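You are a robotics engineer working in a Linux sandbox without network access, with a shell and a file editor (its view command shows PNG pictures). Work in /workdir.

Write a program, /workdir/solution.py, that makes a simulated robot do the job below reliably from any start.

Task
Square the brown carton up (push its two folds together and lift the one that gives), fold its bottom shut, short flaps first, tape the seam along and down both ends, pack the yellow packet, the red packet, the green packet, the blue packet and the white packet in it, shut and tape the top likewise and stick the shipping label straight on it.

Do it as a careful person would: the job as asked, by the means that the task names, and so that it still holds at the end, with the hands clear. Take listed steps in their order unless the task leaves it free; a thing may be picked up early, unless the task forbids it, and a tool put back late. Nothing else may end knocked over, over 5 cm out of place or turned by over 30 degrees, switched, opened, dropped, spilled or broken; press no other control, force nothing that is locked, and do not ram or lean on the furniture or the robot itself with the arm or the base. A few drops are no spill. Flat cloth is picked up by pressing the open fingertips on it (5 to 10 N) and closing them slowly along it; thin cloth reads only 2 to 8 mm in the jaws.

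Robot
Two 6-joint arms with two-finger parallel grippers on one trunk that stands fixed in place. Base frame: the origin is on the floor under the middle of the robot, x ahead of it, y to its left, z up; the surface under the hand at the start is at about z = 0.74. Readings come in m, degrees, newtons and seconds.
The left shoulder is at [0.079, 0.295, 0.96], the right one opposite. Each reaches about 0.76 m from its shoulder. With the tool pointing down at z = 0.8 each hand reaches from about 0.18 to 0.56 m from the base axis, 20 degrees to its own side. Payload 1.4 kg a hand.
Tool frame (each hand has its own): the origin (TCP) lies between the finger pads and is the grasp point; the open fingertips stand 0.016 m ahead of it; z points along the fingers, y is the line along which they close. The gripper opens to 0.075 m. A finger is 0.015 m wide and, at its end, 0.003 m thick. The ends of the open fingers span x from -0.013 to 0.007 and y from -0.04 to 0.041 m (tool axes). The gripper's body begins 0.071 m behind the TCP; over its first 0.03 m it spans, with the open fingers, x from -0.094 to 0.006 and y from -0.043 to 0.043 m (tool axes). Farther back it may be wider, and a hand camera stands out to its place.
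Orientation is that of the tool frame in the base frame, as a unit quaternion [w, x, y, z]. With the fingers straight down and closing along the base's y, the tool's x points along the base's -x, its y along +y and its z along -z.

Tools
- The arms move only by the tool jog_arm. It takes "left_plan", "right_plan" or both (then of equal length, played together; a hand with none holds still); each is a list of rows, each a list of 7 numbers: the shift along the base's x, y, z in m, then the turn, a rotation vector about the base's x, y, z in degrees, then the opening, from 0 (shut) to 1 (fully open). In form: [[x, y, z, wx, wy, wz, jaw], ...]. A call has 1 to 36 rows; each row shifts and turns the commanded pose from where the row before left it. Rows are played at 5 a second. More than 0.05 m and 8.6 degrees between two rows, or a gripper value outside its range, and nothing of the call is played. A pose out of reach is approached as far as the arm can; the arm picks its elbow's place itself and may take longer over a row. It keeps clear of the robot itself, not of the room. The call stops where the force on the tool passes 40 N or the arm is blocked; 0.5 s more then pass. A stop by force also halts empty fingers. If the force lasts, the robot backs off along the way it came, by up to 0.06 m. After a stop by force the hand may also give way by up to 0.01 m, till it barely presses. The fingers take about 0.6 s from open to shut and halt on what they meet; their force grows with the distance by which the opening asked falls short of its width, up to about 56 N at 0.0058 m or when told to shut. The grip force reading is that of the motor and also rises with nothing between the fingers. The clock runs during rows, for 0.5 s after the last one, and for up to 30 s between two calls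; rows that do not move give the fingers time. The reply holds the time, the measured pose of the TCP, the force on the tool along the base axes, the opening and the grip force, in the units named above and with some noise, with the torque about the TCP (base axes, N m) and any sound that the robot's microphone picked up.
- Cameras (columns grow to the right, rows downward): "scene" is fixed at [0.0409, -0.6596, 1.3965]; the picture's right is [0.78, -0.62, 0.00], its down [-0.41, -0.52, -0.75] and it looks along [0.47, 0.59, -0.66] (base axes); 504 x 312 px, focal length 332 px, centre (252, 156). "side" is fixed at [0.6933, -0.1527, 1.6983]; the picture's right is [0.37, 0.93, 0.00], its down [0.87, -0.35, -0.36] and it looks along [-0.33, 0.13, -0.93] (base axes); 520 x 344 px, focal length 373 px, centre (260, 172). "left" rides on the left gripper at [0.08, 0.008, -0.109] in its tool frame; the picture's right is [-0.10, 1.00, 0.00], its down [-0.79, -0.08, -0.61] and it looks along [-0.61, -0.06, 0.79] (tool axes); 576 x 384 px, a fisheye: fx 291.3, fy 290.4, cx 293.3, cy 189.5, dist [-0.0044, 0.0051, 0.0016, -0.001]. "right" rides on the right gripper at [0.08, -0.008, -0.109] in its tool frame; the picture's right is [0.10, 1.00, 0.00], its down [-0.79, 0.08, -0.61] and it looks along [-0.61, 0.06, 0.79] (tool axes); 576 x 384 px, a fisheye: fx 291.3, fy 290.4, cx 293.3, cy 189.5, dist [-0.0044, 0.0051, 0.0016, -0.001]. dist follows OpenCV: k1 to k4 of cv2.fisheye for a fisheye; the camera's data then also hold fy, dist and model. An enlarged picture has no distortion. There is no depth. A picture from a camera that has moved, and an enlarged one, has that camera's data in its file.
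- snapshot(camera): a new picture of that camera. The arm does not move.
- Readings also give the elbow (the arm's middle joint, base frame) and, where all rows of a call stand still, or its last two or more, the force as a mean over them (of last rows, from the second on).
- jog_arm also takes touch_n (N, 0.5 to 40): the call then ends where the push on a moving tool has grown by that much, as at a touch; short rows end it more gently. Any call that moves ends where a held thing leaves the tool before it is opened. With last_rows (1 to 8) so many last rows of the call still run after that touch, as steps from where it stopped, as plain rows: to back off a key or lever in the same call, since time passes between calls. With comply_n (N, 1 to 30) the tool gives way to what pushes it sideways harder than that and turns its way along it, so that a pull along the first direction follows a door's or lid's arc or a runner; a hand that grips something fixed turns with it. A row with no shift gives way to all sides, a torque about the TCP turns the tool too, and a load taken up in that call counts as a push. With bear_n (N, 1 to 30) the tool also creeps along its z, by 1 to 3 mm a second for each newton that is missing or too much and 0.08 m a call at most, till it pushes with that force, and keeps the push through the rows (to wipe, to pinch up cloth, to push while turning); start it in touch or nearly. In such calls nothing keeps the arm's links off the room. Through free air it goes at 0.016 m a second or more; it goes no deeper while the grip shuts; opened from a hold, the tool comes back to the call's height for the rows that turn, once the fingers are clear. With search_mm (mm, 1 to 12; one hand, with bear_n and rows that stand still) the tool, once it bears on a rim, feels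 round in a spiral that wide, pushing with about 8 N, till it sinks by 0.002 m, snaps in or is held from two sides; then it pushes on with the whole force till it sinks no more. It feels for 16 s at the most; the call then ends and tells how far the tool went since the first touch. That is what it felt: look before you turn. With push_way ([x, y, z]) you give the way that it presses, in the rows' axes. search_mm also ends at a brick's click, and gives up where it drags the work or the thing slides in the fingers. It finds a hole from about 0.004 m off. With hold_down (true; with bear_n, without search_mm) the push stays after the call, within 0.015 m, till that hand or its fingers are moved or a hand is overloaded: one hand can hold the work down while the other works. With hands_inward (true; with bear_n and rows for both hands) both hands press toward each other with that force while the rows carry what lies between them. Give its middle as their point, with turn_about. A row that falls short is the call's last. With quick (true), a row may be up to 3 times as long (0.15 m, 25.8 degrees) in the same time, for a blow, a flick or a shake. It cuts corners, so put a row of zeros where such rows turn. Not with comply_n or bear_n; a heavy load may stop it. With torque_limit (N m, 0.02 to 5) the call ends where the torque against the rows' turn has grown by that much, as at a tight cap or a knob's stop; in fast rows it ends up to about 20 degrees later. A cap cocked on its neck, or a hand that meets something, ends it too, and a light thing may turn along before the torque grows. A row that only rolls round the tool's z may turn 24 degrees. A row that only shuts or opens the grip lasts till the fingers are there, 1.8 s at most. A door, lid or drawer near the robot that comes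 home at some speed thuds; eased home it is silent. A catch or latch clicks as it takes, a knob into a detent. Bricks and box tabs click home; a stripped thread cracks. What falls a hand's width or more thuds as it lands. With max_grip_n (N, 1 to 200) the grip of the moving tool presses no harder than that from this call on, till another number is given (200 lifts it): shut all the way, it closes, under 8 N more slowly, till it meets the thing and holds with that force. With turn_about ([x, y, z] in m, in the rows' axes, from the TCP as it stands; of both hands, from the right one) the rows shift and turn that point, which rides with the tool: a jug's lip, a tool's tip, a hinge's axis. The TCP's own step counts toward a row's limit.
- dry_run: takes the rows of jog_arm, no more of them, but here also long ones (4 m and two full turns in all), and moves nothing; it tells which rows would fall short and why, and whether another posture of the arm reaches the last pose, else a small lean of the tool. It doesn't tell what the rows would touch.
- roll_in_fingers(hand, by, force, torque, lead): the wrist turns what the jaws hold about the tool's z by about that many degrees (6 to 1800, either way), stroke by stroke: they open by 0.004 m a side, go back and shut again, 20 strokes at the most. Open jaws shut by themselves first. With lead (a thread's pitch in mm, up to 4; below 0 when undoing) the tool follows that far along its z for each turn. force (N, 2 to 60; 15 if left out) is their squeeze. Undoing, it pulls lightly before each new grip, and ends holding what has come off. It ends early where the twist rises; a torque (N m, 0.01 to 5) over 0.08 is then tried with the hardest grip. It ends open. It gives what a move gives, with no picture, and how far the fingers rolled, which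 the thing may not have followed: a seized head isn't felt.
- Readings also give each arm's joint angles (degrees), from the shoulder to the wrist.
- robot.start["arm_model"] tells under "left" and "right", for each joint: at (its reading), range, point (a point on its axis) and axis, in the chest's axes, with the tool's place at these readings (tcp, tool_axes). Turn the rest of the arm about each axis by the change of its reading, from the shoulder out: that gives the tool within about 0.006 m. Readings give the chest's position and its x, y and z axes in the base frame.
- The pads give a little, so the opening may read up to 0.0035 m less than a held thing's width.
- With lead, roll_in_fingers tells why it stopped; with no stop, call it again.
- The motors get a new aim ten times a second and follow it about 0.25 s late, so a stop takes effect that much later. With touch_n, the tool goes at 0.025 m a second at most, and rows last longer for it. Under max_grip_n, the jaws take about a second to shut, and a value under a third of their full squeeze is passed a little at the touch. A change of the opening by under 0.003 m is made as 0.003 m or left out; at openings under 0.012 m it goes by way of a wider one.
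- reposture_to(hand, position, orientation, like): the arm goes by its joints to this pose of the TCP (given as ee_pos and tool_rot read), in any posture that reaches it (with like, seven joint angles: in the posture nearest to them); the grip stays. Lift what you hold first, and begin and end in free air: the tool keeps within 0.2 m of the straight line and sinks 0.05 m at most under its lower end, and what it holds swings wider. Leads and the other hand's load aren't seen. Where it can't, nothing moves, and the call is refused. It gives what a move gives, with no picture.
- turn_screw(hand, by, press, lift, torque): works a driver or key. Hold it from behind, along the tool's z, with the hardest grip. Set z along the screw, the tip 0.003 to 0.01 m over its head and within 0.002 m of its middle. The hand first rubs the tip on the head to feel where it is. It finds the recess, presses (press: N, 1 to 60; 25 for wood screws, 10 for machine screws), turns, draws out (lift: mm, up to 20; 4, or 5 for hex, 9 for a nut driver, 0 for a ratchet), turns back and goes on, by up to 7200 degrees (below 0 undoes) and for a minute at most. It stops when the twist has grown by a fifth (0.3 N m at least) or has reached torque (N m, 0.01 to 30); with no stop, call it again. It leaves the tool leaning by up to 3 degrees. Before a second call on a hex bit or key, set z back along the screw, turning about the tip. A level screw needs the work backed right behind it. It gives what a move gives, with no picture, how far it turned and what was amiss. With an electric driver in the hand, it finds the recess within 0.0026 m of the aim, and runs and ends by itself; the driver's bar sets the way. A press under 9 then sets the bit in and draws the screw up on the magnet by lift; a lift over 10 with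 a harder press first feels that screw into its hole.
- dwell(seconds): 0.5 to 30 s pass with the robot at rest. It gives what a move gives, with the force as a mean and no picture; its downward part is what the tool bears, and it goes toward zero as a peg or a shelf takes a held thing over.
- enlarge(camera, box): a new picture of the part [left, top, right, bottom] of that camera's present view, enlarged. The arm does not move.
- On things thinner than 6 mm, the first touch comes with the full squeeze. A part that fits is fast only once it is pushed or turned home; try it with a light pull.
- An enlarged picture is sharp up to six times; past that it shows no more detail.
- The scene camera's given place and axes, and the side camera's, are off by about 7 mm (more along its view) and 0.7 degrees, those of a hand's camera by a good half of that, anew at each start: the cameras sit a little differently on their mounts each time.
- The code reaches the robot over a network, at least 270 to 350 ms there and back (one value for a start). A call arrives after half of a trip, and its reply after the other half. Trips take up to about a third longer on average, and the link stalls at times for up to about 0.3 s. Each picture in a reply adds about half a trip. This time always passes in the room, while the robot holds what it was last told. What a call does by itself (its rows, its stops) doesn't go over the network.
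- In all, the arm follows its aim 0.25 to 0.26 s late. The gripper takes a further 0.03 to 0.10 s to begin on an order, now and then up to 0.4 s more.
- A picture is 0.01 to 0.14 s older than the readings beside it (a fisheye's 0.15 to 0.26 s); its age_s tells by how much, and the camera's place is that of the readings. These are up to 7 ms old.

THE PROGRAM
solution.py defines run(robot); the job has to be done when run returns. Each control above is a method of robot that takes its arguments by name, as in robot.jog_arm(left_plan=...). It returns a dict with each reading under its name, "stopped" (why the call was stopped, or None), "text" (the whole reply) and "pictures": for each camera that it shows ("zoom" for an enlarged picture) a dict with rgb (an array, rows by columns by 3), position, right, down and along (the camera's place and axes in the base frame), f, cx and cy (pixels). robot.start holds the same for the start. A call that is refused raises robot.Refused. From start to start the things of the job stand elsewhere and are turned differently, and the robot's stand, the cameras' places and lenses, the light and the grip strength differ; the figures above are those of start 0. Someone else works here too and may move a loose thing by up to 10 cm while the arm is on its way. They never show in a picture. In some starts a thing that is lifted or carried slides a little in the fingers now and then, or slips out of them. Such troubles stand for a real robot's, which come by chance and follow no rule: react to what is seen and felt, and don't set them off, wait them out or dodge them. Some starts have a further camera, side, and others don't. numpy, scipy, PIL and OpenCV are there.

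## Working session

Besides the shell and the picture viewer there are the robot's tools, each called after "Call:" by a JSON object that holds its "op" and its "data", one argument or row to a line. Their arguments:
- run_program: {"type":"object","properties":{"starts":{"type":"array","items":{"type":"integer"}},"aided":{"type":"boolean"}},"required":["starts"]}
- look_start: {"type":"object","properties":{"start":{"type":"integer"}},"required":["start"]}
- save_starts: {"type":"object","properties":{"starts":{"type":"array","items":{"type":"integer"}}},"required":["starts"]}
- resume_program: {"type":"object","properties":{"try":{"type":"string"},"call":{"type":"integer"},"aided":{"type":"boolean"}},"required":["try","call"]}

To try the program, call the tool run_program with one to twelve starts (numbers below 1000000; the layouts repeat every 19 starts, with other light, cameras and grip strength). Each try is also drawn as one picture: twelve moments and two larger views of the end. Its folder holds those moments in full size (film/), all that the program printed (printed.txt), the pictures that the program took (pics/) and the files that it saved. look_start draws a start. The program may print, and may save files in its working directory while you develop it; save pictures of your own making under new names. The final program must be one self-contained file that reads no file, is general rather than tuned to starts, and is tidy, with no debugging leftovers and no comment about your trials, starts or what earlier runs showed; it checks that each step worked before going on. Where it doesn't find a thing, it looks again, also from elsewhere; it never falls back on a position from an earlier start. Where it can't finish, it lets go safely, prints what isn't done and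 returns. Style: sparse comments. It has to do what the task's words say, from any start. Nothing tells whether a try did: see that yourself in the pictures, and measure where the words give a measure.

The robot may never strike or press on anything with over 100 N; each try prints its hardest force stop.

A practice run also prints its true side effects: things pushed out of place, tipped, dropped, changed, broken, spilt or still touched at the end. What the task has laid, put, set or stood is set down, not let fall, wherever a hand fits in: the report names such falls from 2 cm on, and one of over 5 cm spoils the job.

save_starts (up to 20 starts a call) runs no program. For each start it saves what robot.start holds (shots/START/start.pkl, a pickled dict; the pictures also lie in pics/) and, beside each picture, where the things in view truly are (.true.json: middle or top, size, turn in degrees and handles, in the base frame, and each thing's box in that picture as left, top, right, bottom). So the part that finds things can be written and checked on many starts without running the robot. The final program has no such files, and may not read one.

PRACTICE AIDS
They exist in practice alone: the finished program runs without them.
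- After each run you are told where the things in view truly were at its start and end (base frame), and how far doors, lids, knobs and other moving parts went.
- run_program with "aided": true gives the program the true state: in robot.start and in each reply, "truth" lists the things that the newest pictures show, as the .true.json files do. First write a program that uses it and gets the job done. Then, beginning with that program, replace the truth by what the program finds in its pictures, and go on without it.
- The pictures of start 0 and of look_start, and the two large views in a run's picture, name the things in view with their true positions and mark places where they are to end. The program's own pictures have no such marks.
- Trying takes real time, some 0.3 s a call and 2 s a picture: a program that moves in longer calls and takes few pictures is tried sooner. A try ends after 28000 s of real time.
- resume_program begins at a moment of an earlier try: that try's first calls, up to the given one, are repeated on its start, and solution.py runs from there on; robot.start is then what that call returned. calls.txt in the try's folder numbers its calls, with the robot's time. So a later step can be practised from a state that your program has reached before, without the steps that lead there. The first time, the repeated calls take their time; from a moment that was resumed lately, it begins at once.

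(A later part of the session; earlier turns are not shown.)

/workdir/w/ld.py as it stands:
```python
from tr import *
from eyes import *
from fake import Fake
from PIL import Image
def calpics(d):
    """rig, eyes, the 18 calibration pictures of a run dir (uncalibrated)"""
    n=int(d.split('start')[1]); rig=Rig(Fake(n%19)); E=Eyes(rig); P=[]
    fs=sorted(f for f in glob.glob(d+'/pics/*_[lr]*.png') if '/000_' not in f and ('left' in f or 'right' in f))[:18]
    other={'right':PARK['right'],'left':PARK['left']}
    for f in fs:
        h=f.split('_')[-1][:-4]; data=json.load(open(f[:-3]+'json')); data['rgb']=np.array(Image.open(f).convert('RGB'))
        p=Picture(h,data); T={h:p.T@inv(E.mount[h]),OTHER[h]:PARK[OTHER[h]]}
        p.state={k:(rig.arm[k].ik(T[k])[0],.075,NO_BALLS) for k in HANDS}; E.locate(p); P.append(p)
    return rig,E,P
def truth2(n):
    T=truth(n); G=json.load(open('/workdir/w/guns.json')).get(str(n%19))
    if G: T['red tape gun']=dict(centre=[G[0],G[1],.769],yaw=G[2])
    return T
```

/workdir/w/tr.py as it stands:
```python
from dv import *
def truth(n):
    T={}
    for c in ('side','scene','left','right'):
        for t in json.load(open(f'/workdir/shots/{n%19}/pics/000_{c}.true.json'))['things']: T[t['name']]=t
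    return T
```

```bash
cd /workdir; cat src/carton.py
```

```text
from room import *

# ---------------------------------------------------------------- working the carton
# In the carton's frame x runs along the seam to the right, y away from the robot.

def first_that_fits(options, ease, enough, what):
    """The first option with enough ease, else the easiest one."""
    tried = []
    for option in options:
        tried.append((ease(option), option))
        if tried[-1][0] >= enough:
            return option
    best, option = max(tried, key=lambda t: t[0], default=(-1, None))
    require(best > 1, f'there is no room to {what}')
    return option


def leaning(tilt, lean=0, camera=-Y):
    """Fingers down, tilted toward +x and leaned toward +y."""
    return rot(X, lean) @ tool(-Z + X * tan(tilt), camera)


class Squaring:
    """One hand's poses at its fold of the lying carton; s runs from the left fold toward the right one."""

    def __init__(self, h, carton, across, lean):
        self.frame = carton.at(TABLE) @ pose((-0.1325 - 0.0855 * sin(carton.shear), across, 0))
        self.left, self.lean, self.opened = h == 'left', lean, 90 - carton.shear
        self.slide = 0.012 + 0.085 * sin(max(carton.shear, 0)) ** 2

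    def pose(self, s, z, tilt):
        lean = self.lean * (min(1, (80 - tilt) / 60) if self.lean > 0 else max(0, tilt - 20) / 46)
        return self.frame @ tip(vec(s, 0, z), rot(Y, -tilt) @ leaning(0, lean))

    def beside(self, z):
        if self.left:
            return self.pose(0, z, 25)
        return self.pose(0.268 + 0.17 * cos(self.opened), z + max(0.17 * sin(self.opened) - 0.012, 0), 10 * (self.opened < 20))

    def pushing(self, up, force):
        """Both fingers lean left, to meet the lower wall at the left fold and the upper one at the right: else the carton locks."""
        if self.left:
            return Press(self.pose(0, 0, 25), self.frame[:3, 0] * 0.8 * force - Z * 4)
        return Press(self.pose(0.243 + 0.17 * cos(up), 0.001 + 0.168 * sin(up), np.interp(up, (20, 60), (10, 0))), -self.frame[:3, 0] * force)

    def bending(self, up, force=0, out=0.0):
        s, inward = np.interp(up, (60, 85), (0.008, self.slide)), self.frame[:3, :3] @ vec(1, 0, 0.3)
        if self.left:
            return Press(self.pose(s, 0.025, np.interp(up, (60, 85, 130), (30, 50, 66))), inward * force)
        foot, length = s + 0.247 + (0.007 - 0.025 * cos(up)) / sin(up), np.interp(up, (60, 90), (0.165, 0.145))
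        return Press(self.pose(foot + length * cos(up) + out, length * sin(up), 0), -inward * force)

    def leaving(self):
        if self.left:
            return [self.bending(125).T, self.bending(110).T, self.pose(self.slide - 0.045, 0.06, 50)]
        return [self.bending(100).T, self.bending(85, 0, 0.02).T, shifted(self.bending(85, 0, 0.09).T, Z * 0.03)]

    def path(self):
        work = [self.pushing(up, 0) for up in (0, 30, 60) if up > self.opened - 8] + [self.bending(up) for up in (60, 85, 100, 120, 135)]
        return [self.beside(0.07), self.beside(0), *(press.T for press in work), *self.leaving()]


def raising(carton, spot):
    """The left hand's way in to the upper flap of the lying carton, and from there till it stands on the spot."""
    start, end = apply(carton.at(TABLE), Y * carton.deep), apply(spot.at(TABLE), -Y * HALF_SHORT)
    hinge = vec(0, -carton.deep - HALF_HIGH, 0.175)
    hold = hinge + (-0.045, -0.068, 0)
    pinch = pose(hold, tool(level(30), level(120)))

    def tipped(up):
        k = up / 90
        return placed(*(start + k * (end - start)), carton.yaw + k * k * (spot.yaw - carton.yaw)) @ pose(R=rot(X, -up))

    entry = tipped(0) @ about(hold, X, -12) @ pinch
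    lift = [tipped(up) @ about(hinge, X, up / 6 - 15) @ pinch for up in range(0, 91, 5)]
    return [backed(entry, 0.09), entry], lift


def clasp(carton, h, style, out=0.0, up=0.0):
    """A hand at an end wall: the left with shut fingers, the right with two points."""
    frame = carton.at(TABLE + up + (carton.deep + 0.004 if carton.standing else 0.08))
    if h == 'left':
        return frame @ tip(-X * (0.124 + out), leaning(35 - style[0], style[1], level(-90 - style[2])))
    R = leaning(style[0] - 8, style[1] / 2, -X)
    return frame @ pose(X * (0.121 + out) - R @ vec(0.006, 0, 0.016), R)


def flipping(carton, h):
    """Presses of one pad on an end wall: the way in, and the lift and swing over the far flap."""
    s, frame = SIDE[h], carton.at(0)

    def pad(point, lean, out=0.0, force=0.0):
        R, spot = leaning(-30 * s, lean), point + s * X * (HALF_LONG + out)
        T = pose(spot - 0.014 * R[:, 2] - 0.0375 * s * np.sign(R[0, 1]) * R[:, 1], R)
        return Press(frame @ T, frame[:3, :3] @ vec(-s, 0, 0.1) * force, apply(frame, spot))

    y = -0.069 - 0.004 * s
    low, high = vec(0, y, TABLE + 0.144), vec(0, y, TABLE + 0.226)
    swing = [vec(0, y + 0.212 * sin(a), TABLE + 0.002 + 0.212 * cos(a)) for a in np.linspace(5, 43, 9)]
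    return ([pad(low + (0, -0.02, 0.05), 45, 0.035), pad(low, 45, 0.02), pad(low, 45, 0.004)],
            [pad(low + k * (high - low), 45 - 20 * k, 0, 5.5) for k in np.linspace(0, 1, 11)] + [pad(p, 25, 0, 5.5) for p in swing])


def corner(carton, side, up, back=0.0):
    """The left hand at the left corner of the near (-1) or far (1) flap."""
    hinge = vec(0, side * 0.0865, -0.002)
    R = leaning(62 if side < 0 else 46, 0, -X)
    return backed(carton.rim() @ about(hinge, X, side * up) @ pose(hinge + (-0.097, 0, 0.062), R), back)


def between(a, b, s):
    return replace(a, x=a.x + s * (b.x - a.x), y=a.y + s * (b.y - a.y), yaw=a.yaw + s * (b.yaw - a.yaw))


def apart(a, b):
    return math.hypot(a.x - b.x, a.y - b.y) + 0.002 * abs(a.yaw - b.yaw)


class CartonWork:
    def __init__(self, rig, room):
        self.rig, self.room = rig, room

    def squaring(self, h, ignore=()):
        """The way of squaring that suits this hand."""
        ways = [Squaring(h, self.room.carton, across, lean) for lean in (0, 8, -8, 15, -15, 22, 30) for across in (0.03, 0.005, -0.02)]
        return first_that_fits(ways, lambda way: self.rig.ease(h, way.path(), 0, ('carton', *ignore)), 7, 'square the carton')

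    def fingertips(self):
        """From the left fingertip to the right one: along the carton and up."""
        left, right = (apply(self.rig.tool(h), FINGERTIP) for h in HANDS)
        return ((right - left) @ self.room.carton.at(0)[:3, :3])[::2]

    def push_open(self, ways):
        """Pushes the folds together and lifts the right one as it gives."""
        rig, opened = self.rig, ways[0].opened
        rig.move_both([[way.beside(-0.003) for way in ways]], step=0.004, hold=1)
        require(apply(rig.tool('left'), FINGERTIP)[2] < TABLE + 0.005, 'a fingertip came down on the carton')

        def push(*stages, **options):
            rig.move_both([[way.pushing(*stage) for way in ways] for stage in stages], **options)

        for force in (13, 17, 21) if opened < 8 else (8,):
            push((opened - 3, 0), (opened - 3, 5), (opened + 6, 6), (opened + 6, force), step=0.005, hold=2)
            push(*zip(np.linspace(opened + 9, 62, 9), np.linspace(force - 2, 4, 9)), step=0.008, hold=1)
            if norm(self.fingertips()) < 0.375:
                return
            push((30, 8), (10, 7), (1, 7), step=0.012)
        raise Trouble('the carton does not give')

    def bend_over(self, ways, start):
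        """Card springs back, so the walls are pushed well past square."""
        rig, ups = self.rig, [up for up in (60, 70, 85, 100, 110, 120, 135) if up > start - 10]
        rig.move_both([[way.bending(up, 3 + up / 60) for way in ways] for up in ups], step=0.01, hold=1)
        for force in (7, 9, 11):
            if self.fingertips().sum() > 0.257:
                rig.move_both([[way.bending(135, force) for way in ways]], step=0.006, hold=1)

    def square(self):
        rig, room = self.rig, self.room
        for turn in range(5):
            front = room.carton.at(0) @ pose(-X * 0.0855 * sin(room.carton.shear))
            room.guesses = [replace(room.carton, shear=shear, **dict(zip('xy', apply(front, X * 0.0855 * sin(shear)))))
                            for shear in (room.carton.shear, FLAT_SHEAR, 70, 45, 20, 0)]
            carton = room.see_carton(HANDS, ['shear'])
            if carton.shear < 5 + 2 * turn:
                return
            ways = [self.squaring(h) for h in HANDS]
            rig.travel_both([way.beside(0.07) for way in ways], (0, 0))
            rig.move_both([[way.beside(0.012) for way in ways]], step=0.015)
            if ways[0].opened < 55:
                self.push_open(ways)
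            self.bend_over(ways, ways[0].opened)
            rig.move_both([[way.bending(up, 1) for way in ways] for up in (120, 100, 85)], step=0.014)
            self.bend_over(ways, 95)
            rig.move_both(list(zip(*(way.leaving() for way in ways))), step=0.012)
            x, y, _ = apply(ways[0].frame, X * (ways[0].slide + 0.14) - Y * 0.03)
            room.put_carton(replace(carton, x=x, y=y, shear=0))
        raise Trouble('the carton does not stay square')

    def has_room(self, carton):
        points = np.vstack(carton.shape()[0][1])
        return (carton.x > self.room.edge + 0.075
                and min(box.distance(points).min() for box in self.rig.boxes(['carton'])) > 0.012)

    def clasping(self, h, course):
        styles = [(tilt, lean, twist) for twist in (0, 25, 50) for lean in (0, 12, 24) for tilt in (0, 8, 16, 24)]
        return first_that_fits(styles, lambda style: self.rig.ease(
            h, [clasp(course[0], h, style, 0.034, 0.05)] + [clasp(c, h, style) for c in course], STROKE * (h == 'right'), ['carton']),
            6, 'slide the carton')

    def slide(self, target):
        rig, carton = self.rig, self.room.carton
        course = [between(carton, target, s) for s in np.linspace(0, 1, 12)]
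        style = {h: self.clasping(h, course) for h in HANDS}

        def both(c, *more):
            return [clasp(c, h, style[h], *more) for h in HANDS]

        rig.travel_both(both(carton, 0.034, 0.05), (0, STROKE))
        rig.move_both([both(carton, 0.029), both(carton, 0.014)])
        rig.move_both([both(carton)], step=0.008)
        self.room.put_carton(target)
        rig.move_both([both(c) for c in course], step=0.015, hold=1)
        rig.move_both([both(target, 0.029), both(target, 0.034, 0.04)], step=0.02)

    def place_for(self, ease, wish, yaws, what):
        """Slides the carton, if need be, to where ease(carton) is ample; as near to the wish as can be."""
        for turn in range(3):
            carton = self.room.carton
            if ease(carton) > 5 - 1.5 * turn:
                return carton
            places = [replace(carton, x=x, y=y, yaw=yaw) for x, y, yaw in
                      grid(np.arange(0.33, 0.5, 0.015), np.arange(-0.28, -0.09, 0.02), yaws)]
            places.sort(key=lambda c: apart(c, wish))
            self.slide(first_that_fits(places[:250], lambda c: ease(c) if self.has_room(c) else -1, 11, what))
            self.room.see_carton()
        require(ease(self.room.carton) > 1, f'the carton is in no place to {what}')
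        return self.room.carton

    def stand_up(self, spot):
        rig, room = self.rig, self.room

        def ease(carton):
            if apart(carton, replace(spot, yaw=carton.yaw)) > 0.14:
                return -1
            entry, lift = raising(carton, spot)
            return rig.ease('left', entry + lift[::3], 0.04, ['carton'])

        for _ in range(4):
            if room.carton.standing:
                return
            carton = self.place_for(ease, room.carton, range(-100, -49, 10), 'stand it up')
            entry, lift = raising(carton, spot)
            rig.park('right')
            rig.travel('left', entry[0], 0.042)
            rig.move('left', entry[1], step=0.015)
            room.guesses = [replace(carton, x=spot.x, y=spot.y, yaw=spot.yaw, standing=True)]
            room.guesses += [between(carton, spot, s) for s in (0, 0.5, 1)]
            if rig.grip('left', 0, 25, hold=6) > 0.0012:
                rig.move('left', lift, step=0.015, hold=1)
                room.put_carton(room.guesses[0])
            rig.grip('left', 0.034, hold=4)
            T = rig.tool('left')
            rig.move('left', rig.arm['left'].nearest(shifted(backed(T, 0.04), Z * 0.05 * room.carton.standing)), step=0.012)
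            room.see_carton(HANDS, ['shear'] * (not carton.floored))
        raise Trouble('the carton does not stand')

    def squeeze(self, along):
        """How far the carton keeps the two hands from where they are sent."""
        return sum(SIDE[h] * (self.rig.read(h) - self.rig.sent[h])[:3, 3] @ along for h in HANDS)

    def swing_over(self, carton):
        """Lifts the carton by its near corners, so that it swings round, and lays it down; True if it stayed in the hands."""
        rig, along = self.rig, carton.at(0)[:3, 0]
        way_in, swing = (list(zip(*part)) for part in zip(*(flipping(carton, h) for h in HANDS)))
        rig.travel_both([press.T for press in way_in[0]], (STROKE, STROKE))
        rig.move_both(way_in[1:], step=0.012)
        for first, last in ((0, 1), (1, 7), (7, 11), (11, 15), (15, 20)):
            rig.move_both(swing[first:last], step=0.012 if first else 0.006, turn=4, hold=1)
            held = self.squeeze(along) > 0.016
            if not held:
                break
        rig.move_both([[shifted(press.T, SIDE[h] * along * out + Z * up) for h, press in zip(HANDS, swing[last - 1])]
                       for out, up in ((0.004, 0), (0.025, 0.005), (0.035, 0.06 * (last > 15)))], step=0.012)
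        return held

    def flip(self, wish):
        """Lays the carton over, away from the robot, so that its open end faces the robot."""
        rig, room = self.rig, self.room

        def laid(carton, beyond=0.08):
            x, y, _ = apply(carton.at(0), Y * beyond)
            return Carton(x, y, carton.yaw, floored=True)

        def ease(carton):
            if abs(carton.yaw + 78) > 16 or not self.has_room(laid(carton)):
                return -1
            return min(rig.ease(h, sum(flipping(carton, h), [])[::2], STROKE, ['carton']) for h in HANDS)

        for _ in range(4):
            if room.carton.floored:
                return
            carton = self.place_for(ease, wish, (-70, -75, -80), 'turn it over')
            room.guesses = [laid(carton, beyond) for beyond in (0, -0.09, -0.045, 0.04, 0.08)] + [carton]
            if self.swing_over(carton):
                room.guesses = [laid(carton)]
            rig.things['carton'] = [box for guess in room.guesses for box in guess.boxes()]
            room.see_carton()
        raise Trouble('the carton does not turn over')

    def finger(self, h, a, w, z, tilt, lean, camera=-X):
        T = self.room.carton.rim() @ tip(vec(a, w, z - 0.002), leaning(tilt, lean, camera))
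        return self.rig.arm[h].nearest(T, keep=7)

    def corner(self, *where):
        return corner(self.room.carton, *where)

    def ease(self, carton):
        return self.rig.ease('left', [corner(carton, *where) for where in ((-1, 0), (-1, 60, 0.055), (-1, 75), (1, 74))], 0.04, ['carton'])

    def fold_ends(self):
        rig, rim = self.rig, self.room.carton.rim()[:3, :3]

        def both(a, z, tilt):
            return [self.finger(h, SIDE[h] * a, -0.025, z, -SIDE[h] * tilt, 15 * (h == 'right'), -Y) for h in HANDS]

        def bending(up):
            return [Press(T, rim @ vec(-SIDE[h] * cos(up), 0, -sin(up)) * up / 28)
                    for h, T in zip(HANDS, both(0.126 - 0.056 * sin(up), 0.056 * cos(up), 30 - up / 8))]

        rig.travel_both(both(0.165, 0.07, 25), (0, 0))
        rig.move_both([both(0.143, 0.063, 30), *map(bending, np.linspace(0, 118, 9))], step=0.01)
        rig.move_both([both(0.075, 0.03, 20), both(0.09, 0.11, 25)], step=0.02)
        self.room.put_carton(replace(self.room.carton, ends=65, shear=0))

    def pinch_corner(self, side, up):
        rig = self.rig
        rig.move('left', [self.corner(side, up, 0.02), self.corner(side, up)], step=0.015)
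        require(rig.grip('left', 0, 15, hold=5) > 0.0012, 'the fingers missed the flap')

    def holder(self, a, w, z, tilt=35, lean=25):
        return self.finger('right', a, w, z, -tilt, lean)

    def folds_to(self, *ups):
        """Takes the near flap along; False if it jams."""
        self.rig.move('left', [self.corner(-1, up) for up in ups], turn=5, hold=1)
        return self.rig.tool('left')[2, 3] - self.corner(-1, ups[-1])[2, 3] < 0.011

    def fold_near(self):
        """The left hand folds the near flap; it jams on a short flap that the right hand isn't keeping down."""
        rig, start, holder = self.rig, self.room.carton.near, self.holder
        rig.travel_both((self.corner(-1, start, 0.07), holder(0.03, 0, 0.12, 25, 30)), (0.042, 0))
        rig.move('right', [holder(-0.07, 0.03, 0.11, 30, 30), holder(-0.07, 0.04, 0.04), holder(-0.062, 0.04, 0.015),
                           holder(-0.06, 0.04, -0.012)], step=0.015)
        self.pinch_corner(-1, start)
        require(self.folds_to(*np.linspace(start, 43, 4)), 'the near flap jams')
        rig.move('right', holder(-0.04, 0.046, 0.014, 27, 14), step=0.015)
        for a, *slant in ((0.06, 2, 8), (-0.052, 25, 12)):
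            rig.move('right', [holder(a, 0.04, z, *slant) for z in (0.03, -0.012)], step=0.02)
            jammed = not self.folds_to(60, 75)
            if jammed:
                rig.move('left', self.corner(-1, 60), turn=5)
            rig.move('right', holder(a, 0.04, 0.045, *slant))
            if not jammed:
                break
        else:
            raise Trouble('the near flap jams')
        rig.move('right', [holder(0.075, -0.035, 0.055, 15, 20), holder(0.075, -0.035, 0.024, 15, 20)], step=0.02)
        rig.move('left', self.corner(-1, 66), 0.036, hold=2)
        rig.move('left', self.corner(-1, 60, 0.055))

    def press_near(self):
        rig, flat = self.rig, self.holder(0.075, -0.036, 0.004, 15, 20)
        rig.move('right', [flat, Press(flat, -Z * 8)], step=0.01, hold=1)
        self.room.put_carton(replace(self.room.carton, near=90, ends=90))
        require(self.height('right') < 0.012, 'the near flap does not go down')

    def fold_far(self):
        rig, start = self.rig, self.room.carton.far
        rig.travel('left', self.corner(1, start, 0.07), 0.042)
        self.pinch_corner(1, start)
        rig.move('left', [self.corner(1, up) for up in (*np.linspace(start, 74, 6), 58, 41)], turn=5)
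        rig.grip('left', 0.042)
        rig.move('left', self.corner(1, 41, 0.06))
        self.room.put_carton(replace(self.room.carton, far=38))

    def height(self, h, point=FINGERTIP):
        return apply(inv(self.room.carton.rim()) @ self.rig.tool(h), point)[..., 2]

    def hold_flaps(self):
        """One open finger of the left hand takes the far flap down, the other takes over the near one."""
        rig, room, jaw = self.rig, self.room, 0.055
        arc = [self.finger('left', -0.085, 0.087 - jaw / 2 - 0.06 * sin(up), 0.005 + 0.06 * cos(up), 28, 0) for up in (20, 35, 50, 70, 90)]
        rig.travel('left', shifted(arc[0], Z * 0.03), jaw)
        rig.move('left', arc + [Press(arc[-1], -Z * 16)], step=0.01, hold=1)
        room.put_carton(replace(room.carton, far=90))
        rig.move('right', [self.holder(0.085, -0.036, 0.03, 15, 20), self.holder(0.1, -0.03, 0.07, 15, 20)])
        require(self.height('left', FINGERTIP + np.outer((-1, 1), Y * jaw / 2)).max() < 0.011, 'the flaps are not flat under the fingers')

    def fold_flaps(self):
        """Ends with the left hand keeping the flaps shut."""
        rig, room = self.rig, self.room
        if room.carton.near < 20:
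            self.fold_ends()
            room.see_carton(HANDS, ['ends'])
        if room.carton.far < 20 and room.carton.near < 46:
            self.fold_near()
        else:
            arc = [self.holder(0.075, 0.055 * sin(up) - 0.0865, 0.055 * cos(up), 15, 20) for up in (10, 30, 50, 70)]
            rig.travel('right', shifted(arc[0], Z * 0.04), 0)
            rig.move('right', arc, step=0.012)
        self.press_near()
        room.see_carton(['left'])
        if room.carton.far < 30:
            self.fold_far()
        self.hold_flaps()
        room.see_carton(['right'], pictures=[room.eyes.take('left')])
```

```bash
cd /workdir; cat src/shapes.py; cat w/t63.py; ls states | head -50
```

```text
from eyes import *

# ---------------------------------------------------------------- shapes

COLOURS = ('yellow', 'red', 'green', 'blue', 'white')
PACKET = vec(0.095, 0.05, 0.034)
HALF_LONG, HALF_SHORT, HALF_HIGH, SHUT, FLAP = 0.1238, 0.088, 0.0505, 0.053, 0.085
FLAT_SHEAR = 87
LABEL, FEEDER = vec(0.076, 0.114), vec(0.12, 0.118, 0.075)
ROLL, ROLLER = vec(0.035, 0.009, 0), vec(0.139, -0.05, 0)
GUN_BOXES = (((0.035, 0.009, 0), (0.106, 0.106, 0.058)), ((-0.087, -0.017, -0.003), (0.134, 0.024, 0.052)),
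             ((0.118, -0.036, 0), (0.07, 0.055, 0.058)))


def rectangle(x0, x1, y0, y1, z):
    return np.array([(x0, y0, z), (x1, y0, z), (x1, y1, z), (x0, y1, z)])


def circle(middle, radius, n=16):
    return np.array([middle + radius * level(360 * k / n) for k in range(n)])


def traced(corners, n):
    """A polygon with n points to each edge, so that it bends with the fisheye."""
    s = (np.arange(n) / n)[:, None]
    return (corners[:, None] * (1 - s) + np.roll(corners, -1, 0)[:, None] * s).reshape(-1, 3)


def prism(top, height, n=3):
    low = top - Z * height
    sides = [np.array([top[k - 1], top[k], low[k], low[k - 1]]) for k in range(len(top))]
    return [traced(p, n) for p in [top] + sides]


def block(size, middle=np.zeros(3), n=3):
    x, y, z = np.asarray(size) / 2
    return prism(rectangle(-x, x, -y, y, z) + middle, 2 * z, n)


def moved(shape, T):
    return [(kind, [apply(T, p) for p in polygons]) for kind, polygons in shape]


def packet_shape(colour, size=None):
    """Layers of (what shows there, polygons); without a size the packet lies print up."""
    body = block(PACKET if size is None else size)
    layers = [(colour + ' top', body[:1])] + ([] if colour == 'white' else [(colour + ' side', body)])
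    if size is None:
        stripe = traced(rectangle(-0.0475, 0.0475, -0.025, -0.014, 0.017), 3)
        layers += [('red' if colour in ('yellow', 'white') else 'white', [stripe]),
                   ('disc', [circle(vec(-0.03, 0.006, 0.017), 0.013)])]
    return layers


@dataclass(frozen=True)
class Carton:
    """Lying, its upper end faces the robot. The angles are those of the upper end's flaps."""
    x: float
    y: float
    yaw: float
    shear: float = 0
    standing: bool = False
    floored: bool = False
    near: float = 0
    far: float = 0
    ends: float = 0

    @property
    def deep(self):
        return SHUT if self.floored else HALF_HIGH + FLAP

    def at(self, z):
        return placed(self.x, self.y, z, self.yaw)

    def rim(self):
        return self.at(TABLE + self.deep + SHUT)

    def covers(self, point):
        return (np.abs(apply(inv(self.at(0)), point)[:2]) < (HALF_LONG, HALF_SHORT)).all()

    def frame(self):
        if self.standing:
            return self.at(TABLE + self.deep)
        return self.at(TABLE + 0.004 + (HALF_SHORT - 0.004) * cos(self.shear)) @ pose(R=rot(X, 90))

    def plates(self):
        less = 0.0046 * abs(sin(self.shear))
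        end, side = (HALF_LONG - less) * X, (HALF_SHORT - less) * vec(sin(self.shear), cos(self.shear), 0)
        corners = [-end - side, end - side, end + side, side - end]
        plates = []
        for k, upper in enumerate((self.near, self.ends, self.far, self.ends)):
            a, b = corners[k], corners[(k + 1) % 4]
            along = unit(b - a)
            inward = vec(-along[1], along[0], 0)
            plates.append(np.array([a, b, b, a]) + np.outer((1, 1, -1, -1), Z * HALF_HIGH))
            for up, bent in ((1, upper), (-1, 90 * self.floored)):
                foot = np.array([a + along * 0.004, b - along * 0.004]) + Z * up * HALF_HIGH
                plates.append(np.vstack([foot, foot[::-1] + FLAP * (Z * up * cos(bent) + inward * sin(bent))]))
        return apply(self.frame(), np.vstack(plates)).reshape(-1, 4, 3)

    def shape(self):
        return moved(FLAT_SHAPE, self.at(TABLE)) if self.shear > 80 else [('card', [traced(p, 6) for p in self.plates()])]

    def boxes(self):
        return [Box(pose(p.mean(0), tool(p[3] - p[0], p[1] - p[0])), (norm(p[1] - p[0]), 0.004, norm(p[3] - p[0])))
                for p in self.plates()]


FLAT_SHAPE = [('card', prism(rectangle(-0.2025, 0.2025, -0.134, 0.134, 0.012), 0.012, 8))]
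GUN_SHAPE = [('handle', [circle(ROLL + Z * 0.027, 0.037)] + block((0.13, 0.02, 0.034), vec(-0.089, -0.017, 0))),
             ('roll', prism(circle(ROLL + Z * 0.024, 0.053), 0.048, 1))]
HUB_SHAPE = [('handle', [circle(ROLL + Z * 0.027, 0.037, 40)])]
LABEL_SHAPE = [('paper', [traced(rectangle(-0.038, 0.038, -0.057, 0.057, 0), 4)]),
               ('feeder', [traced(rectangle(-0.056, 0.056, -0.022, 0.079, 0), 4)])]
LEAFLET_SHAPE = [('white', [rectangle(0, 0.035, -0.2, 0.2, 0)])]
from ld import *
import pickle, real
from job import *
for n in range(19): t=truth2(n); w=t['white packet']; c=t['brown carton']; l=t['shipping label']; print(n,np.round(w['centre'][:2],3),w['yaw'],'dist L/R',[round(norm(vec(*w['centre'][:2])-(.06,y)),3) for y in(.3,-.3)],'carton',np.round(c['centre'][:2],3),c['yaw'],'label',np.round(l['centre'][:2],3),l['yaw'],round(norm(vec(*l['centre'][:2])-(.06,.3)),3))
ims=[]
for s in (3,4,2,10):
    pics,g,a,k,D,T=pickle.load(open(glob.glob('/workdir/runs/095_start%d/fit[34]?.pkl'%s)[0],'rb'))
    f=Fake(s); rig,E,P=calpics('/workdir/runs/095_start%d'%s)
    D=pickle.load(open('/workdir/states/survey%d.pkl'%s,'rb')); rig.arm=D['rig']['arm']; E.mount=D['eyes']['mount']; E.grey=D['eyes']['grey']
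    for p in P: E.locate(p)
    B=D['rig']['things']['leaflet'][0]
    for k in (2,11):
        ims.append(real.overlay(P[k],[('x',[traced(apply(B.T,q),8) for q in block(2*B.half,n=1)])]))
cv2.imwrite('/workdir/m.png',cv2.resize(np.vstack([np.hstack(ims[0::2]),np.hstack(ims[1::2])]),None,fx=.8,fy=.8))
0
1
10
2
3
4
5
6
7
8
9
survey0.pkl
survey1.pkl
survey10.pkl
survey2.pkl
survey3.pkl
survey4.pkl
survey5.pkl
survey6.pkl
survey7.pkl
survey8.pkl
survey9.pkl
```

```bash
cd /workdir; cat w/real.py; cat w/stub.py; cat lc
```

```text
"""dev harness: runs the job's steps on the simulator, logs belief against truth, saves states for resume"""
from hz import *
import job as jobm, room as roomm, traceback
from job import *
S=os.getcwd().split('start')[-1]
PARTS=lambda J:dict(job=J,rig=J.rig,room=J.room,eyes=J.room.eyes,carton=J.carton,packets=J.packets,tape=J.tape,label=J.label)
REFS=('robot','rig','room','eyes','packets','tape','label')
def dump(J): return {k:{a:b for a,b in o.__dict__.items() if a not in REFS and a!='views' and not(k=='job' and a=='carton') and not callable(b)} for k,o in PARTS(J).items()}
def restore(J,D):
    for k,o in PARTS(J).items(): o.__dict__.update(D[k])
def fresh(r,since=8): return {k:t for k,t in r.truth.items() if t['at']>=r.time-since}
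def cartonerr(r,c,since=8):
    T=fresh(r,since); P=c.plates().mean(1)[::3]; d=[]; s=''
    for k,t in T.items():
        if k=='brown carton' or (k.startswith('brown carton') and k.endswith('wall')):
            e=P-vec(*t['centre']); d.append(e[norm(e).argmin()])
    if d: s+='err%s'%(1000*np.mean(d,0)).round().astype(int)
    if 'brown carton' in T: s+=' dyaw%.1f tilt%s'%(wrap(c.yaw-T['brown carton']['yaw'],180),T['brown carton'].get('tilt'))
    return s+' '+' '.join('%s=%d'%(k[13:].replace(' flap','').replace(' bottom','B').replace(' top','T').replace(' wall','W').replace('ight','').replace('eft','').replace('ront','').replace('ack',''),round(t['now'])) for k,t in sorted(T.items()) if k.startswith('brown carton ') and 'now' in t and abs(t['now'])>2)
def cs(c): return '(%.3f %.3f %.0f sh%.0f %s%s e%.0f n%.0f f%.0f)'%(c.x,c.y,c.yaw,c.shear,'S' if c.standing else 'L','F' if c.floored else '',c.ends,c.near,c.far)
NAMES={'gun':'red tape gun','label':'shipping label',**{c:c+' packet' for c in COLOURS}}
def thingerr(r,name,T,since=8):
    t=fresh(r,since).get(NAMES[name])
    return 'err%s dyaw%.1f'%((1000*(T[:3,3]-vec(*t['centre']))).round().astype(int),wrap(heading(T[:,0])-t['yaw'],180))+(' tilt%s'%t['tilt'] if t.get('tilt') else '') if t else 'no truth'
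def overlay(p,shape):
    im=p.rgb.copy(); im[p.hidden]=im[p.hidden]//2
    for _,polys in shape:
        for q in polys: cv2.polylines(im,[np.rint(np.clip(p.project(q),-3000,3000)*16).astype(np.int32)],True,(0,255,0),1,cv2.LINE_AA,4)
    return im[...,::-1]
def bare(pics):
    import copy; out=[copy.copy(p) for p in pics]
    for p in out: p.colours=None
    return out
def spy(J,r):
    R=J.room; fc=R.fit_carton; po=R.pick_out
    def fit_carton(pictures,guesses,*a,**k):
        t0=time.process_time(); ok=fc(pictures,guesses,*a,**k); c=R.carton
        print('  #%d fit %s q%.2f'%(r.n,ok,R.quality),cs(c),cartonerr(r,c,60 if len(pictures)>4 else 12),'cpu%.1f'%(time.process_time()-t0))
        cv2.imwrite('fit%d.jpg'%r.n,np.hstack([overlay(p,c.shape()) for p in pictures[-3:]]))
        pickle.dump((bare(pictures),guesses,a,k,dump(J),fresh(r,12)),open('fit%d.pkl'%r.n,'wb'))
        return ok
    def pick_out(name,pictures,*a,**k):
        ok=po(name,pictures,*a,**k)
        print('  #%d see %s %s'%(r.n,name,ok),R.where[name][:2,3].round(3) if ok else '',thingerr(r,name,R.where[name],90 if len(pictures)>4 else 8) if ok else '')
        if len(pictures)<5: pickle.dump((bare(pictures),name,a,k,dump(J),fresh(r,12)),open('see%d.pkl'%r.n,'wb'))
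        return ok
    R.fit_carton,R.pick_out=fit_carton,pick_out
    ot=R.on_top
    def on_top(*a): v=ot(*a); print('   on_top',a[0],'%.2f'%v); return v
    R.on_top=on_top; R.__dict__.setdefault('views',[])
    tp=J.tape; sg=tp.sight; sk=tp.stroke
    def sight():
        try: sg()
        finally: d=tp.grasp@inv(TAPING); print('   sight droop %.1f'%np.degrees(-logr(d[:3,:3])[1]),'shift',(1000*(tp.grasp-TAPING)[:3,3]).round(1))
    def stroke(name,*a,**k): v=sk(name,*a,**k); roller(J,name+' ['+v+']'); return v
    tp.sight,tp.stroke=sight,stroke
def glance(r,tag):
    ims=[snap(r,c).rgb for c in r.cams]; cv2.imwrite('step_%s.jpg'%tag,np.hstack([i[:312] for i in ims])[...,::-1])
def nearstate(t):
    f=min(glob.glob('/workdir/states/%s/*.pkl'%S),key=lambda f:abs(float(f.split('/')[-1][:-4])-t)); print('state',f,t); return f
def roller(J,tag=''):
    rig=J.rig; G=inv(J.room.carton.rim())@rig.tool('right')@inv(J.tape.grasp); p=apply(G,ROLLER)*1000; F=rig.force('right')@J.room.carton.rim()[:3,:3]
    print('      roller %s a%.0f w%.0f z%.0f lean%.0f side%.0f yaw%.0f F%s tq%s o%.4f'%(tag,*p,np.degrees(np.arctan2(G[0,0],-G[2,0])),np.degrees(np.arcsin(G[2,2])),np.degrees(np.arcsin(G[0,2])),F.round(),(vec(*rig.reply['right_wrist_torque'])@J.room.carton.rim()[:3,:3]).round(2),rig.opening('right')))
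def begin(robot,limit=5400):
    r=Shim(robot,limit); os.makedirs('/workdir/states/'+S,exist_ok=True)
    if 'arm_model' in r.start and r.time<1: r.first=dict(r.start); J=Job(r); k=0
    else:
        if 'time_s' not in r.start: raise SystemExit('no time in start')
        k,r.n,r.first,D=pickle.load(open(nearstate(r.time),'rb')); r.start=r.first; J=Job(r); restore(J,D)
    r.cams=[c for c in('side','scene') if c in r.first['pictures']]
    spy(J,r); return r,J,k
def mark(r,J,k,tag=''):
    J.rig.call('dwell',seconds=.5)
    pickle.dump((k,r.n,r.first,dump(J)),open('/workdir/states/%s/%.1f.pkl'%(S,r.time),'wb')); print('== step %d %s call %d t%.0f'%(k,tag,r.n,r.time))
def go(robot,upto=99,tries=1,hook=None):
    r,J,k0=begin(robot)
    if hook: hook(r,J)
    steps=J.steps()
    for k in range(k0,min(upto+1,len(steps))):
        what,step,*a=steps[k]
        if k>k0: mark(r,J,k,what)
        ok=False
        T=tries(k) if callable(tries) else tries
        for _ in range(T):
            try: step(*a); ok=True; break
            except Trouble as e:
                print('!! TROUBLE',what,':',e,[l.name+':%d'%l.lineno for l in traceback.extract_tb(e.__traceback__)[1:]],'call',r.n); glance(r,'trouble%d'%r.n)
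                for h in HANDS: show(J.rig,h)
                if T>1:
                    try: J.recover()
                    except Trouble as e: print('!! in recover',e)
        glance(r,k)
        if J.room.carton and k>2: print('   now',cs(J.room.carton),cartonerr(r,J.room.carton,3))
        if k==0 and ok: R=J.room; print('   edge %.3f right %.3f wood %.3f leaflet'%(R.edge,R.right_edge,R.wood),J.rig.things['leaflet'][0].T[:2,3].round(2),'agree',R.eyes.agreeing.astype(int)); pickle.dump(dump(J),open('/workdir/states/survey%d.pkl'%(int(S)%19),'wb'))
        if not ok: print('STOPPED at step',k); return r,J
    mark(r,J,k+1,'end'); return r,J
def chatty(r,J,truth=True):
    p=J.rig.play
    def play(paths,*a,**k):
        try: return p(paths,*a,**k)
        finally:
            s=''
            for h in paths:
                T=J.rig.tool(h); e=(J.rig.read(h)-J.rig.sent[h])[:3,3]*1000
                s+=' %s%s e%s %.0f° F%s'%(h[0],apply(T,FINGERTIP).round(3),e.round().astype(int),angle(J.rig.read(h),J.rig.sent[h]),J.rig.force(h).round().astype(int))
            if truth and (len(paths)>1 or truth>1): snap(r,r.cams[0]); s+=' '+' '.join(x for x in cartonerr(r,J.room.carton,.1).split() if '=' in x or 'tilt' in x)
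            print('    #%d'%r.n,s)
    J.rig.play=play
import sys; sys.path.insert(0,'/workdir/w')
import real
from real import *
def run(robot):
    r,J=real.go(robot,17,tries=3)
#!/bin/bash
# lc [run] [from] [n]: compact log
d=$(/workdir/last); [ -n "$1" ] && [ "$1" != . ] && d=$(ls -d /workdir/runs/$1*|head -1)
awk "/${2:-.}/,0" $d/log.txt | sed "s/[bflr]B=90 \?//g;s/bW=92 //;s/[lr]W=88 \?//g;s/'size.*'yaw'/yaw/;s/tilt90 //;s/ cpu0\..//;s/  */ /g" | cut -c1-${4:-210} | head -${3:-90}
```

```bash
cd /workdir/w; sed -i '/pics,g,a,k,D,T=pickle.load/d' t63.py; python3 t63.py; cat ld.py
```

```text
0 [0.558 0.033] -92.0 dist L/R [np.float64(0.565), np.float64(0.599)] carton [ 0.377 -0.099] -89.0 label [0.582 0.194] -97.0 0.533
1 [0.54  0.055] -88.0 dist L/R [np.float64(0.539), np.float64(0.597)] carton [ 0.355 -0.03 ] -90.0 label [0.55  0.215] -90.0 0.497
2 [ 0.594 -0.065] 83.0 dist L/R [np.float64(0.647), np.float64(0.583)] carton [ 0.405 -0.08 ] -90.0 label [0.6   0.165] -90.0 0.557
3 [ 0.648 -0.167] -111.0 dist L/R [np.float64(0.751), np.float64(0.603)] carton [ 0.455 -0.18 ] -90.0 label [0.65  0.065] -90.0 0.635
4 [ 0.679 -0.049] 74.0 dist L/R [np.float64(0.711), np.float64(0.668)] carton [ 0.446 -0.067] -57.0 label [0.661 0.161] -68.0 0.617
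5 [ 0.639 -0.169] -111.0 dist L/R [np.float64(0.745), np.float64(0.594)] carton [ 0.415 -0.193] -93.0 label [0.706 0.071] -119.0 0.685
6 [ 0.605 -0.12 ] -80.0 dist L/R [np.float64(0.688), np.float64(0.574)] carton [ 0.452 -0.197] -81.0 label [0.638 0.049] -97.0 0.63
7 [ 0.481 -0.099] -91.0 dist L/R [np.float64(0.58), np.float64(0.467)] carton [ 0.281 -0.166] -94.0 label [0.53  0.044] -59.0 0.535
8 [0.58  0.033] -71.0 dist L/R [np.float64(0.585), np.float64(0.617)] carton [ 0.35  -0.063] -88.0 label [0.604 0.192] -100.0 0.555
9 [ 0.529 -0.028] -70.0 dist L/R [np.float64(0.572), np.float64(0.542)] carton [ 0.348 -0.108] -79.0 label [0.544 0.173] -101.0 0.5
10 [ 0.61  -0.027] -96.0 dist L/R [np.float64(0.64), np.float64(0.614)] carton [ 0.392 -0.066] -72.0 label [0.709 0.185] -72.0 0.659
11 [0.601 0.008] -82.0 dist L/R [np.float64(0.615), np.float64(0.623)] carton [ 0.386 -0.099] -52.0 label [0.59  0.187] -75.0 0.542
12 [0.458 0.118] -93.0 dist L/R [np.float64(0.438), np.float64(0.577)] carton [ 0.331 -0.113] -69.0 label [0.6   0.171] -116.0 0.555
13 [ 0.578 -0.065] -101.0 dist L/R [np.float64(0.634), np.float64(0.569)] carton [ 0.36  -0.137] -99.0 label [0.54 0.11] -94.0 0.516
14 [ 0.573 -0.182] 64.0 dist L/R [np.float64(0.704), np.float64(0.526)] carton [ 0.366 -0.123] -99.0 label [0.63  0.108] -70.0 0.601
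15 [ 0.517 -0.177] 84.0 dist L/R [np.float64(0.661), np.float64(0.473)] carton [ 0.329 -0.232] -90.0 label [0.577 0.002] -72.0 0.597
16 [ 0.518 -0.087] -99.0 dist L/R [np.float64(0.6), np.float64(0.505)] carton [ 0.301 -0.116] -65.0 label [0.571 0.088] -75.0 0.553
17 [0.55  0.057] -98.0 dist L/R [np.float64(0.547), np.float64(0.606)] carton [ 0.349 -0.051] -87.0 label [0.622 0.228] -95.0 0.567
18 [ 0.69  -0.145] -88.0 dist L/R [np.float64(0.771), np.float64(0.649)] carton [ 0.505 -0.23 ] -90.0 label [0.7   0.015] -90.0 0.701
from tr import *
from eyes import *
from fake import Fake
from PIL import Image
def calpics(d):
    """rig, eyes, the 18 calibration pictures of a run dir (uncalibrated)"""
    n=int(d.split('start')[1]); rig=Rig(Fake(n%19)); E=Eyes(rig); P=[]
    fs=sorted(f for f in glob.glob(d+'/pics/*_[lr]*.png') if '/000_' not in f and ('left' in f or 'right' in f))[:18]
    other={'right':PARK['right'],'left':PARK['left']}
    for f in fs:
        h=f.split('_')[-1][:-4]; data=json.load(open(f[:-3]+'json')); data['rgb']=np.array(Image.open(f).convert('RGB'))
        p=Picture(h,data); T={h:p.T@inv(E.mount[h]),OTHER[h]:PARK[OTHER[h]]}
        p.state={k:(rig.arm[k].ik(T[k])[0],.075,NO_BALLS) for k in HANDS}; E.locate(p); P.append(p)
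    return rig,E,P
def truth2(n):
    T=truth(n); G=json.load(open('/workdir/w/guns.json')).get(str(n%19))
    if G: T['red tape gun']=dict(centre=[G[0],G[1],.769],yaw=G[2])
    return T
```

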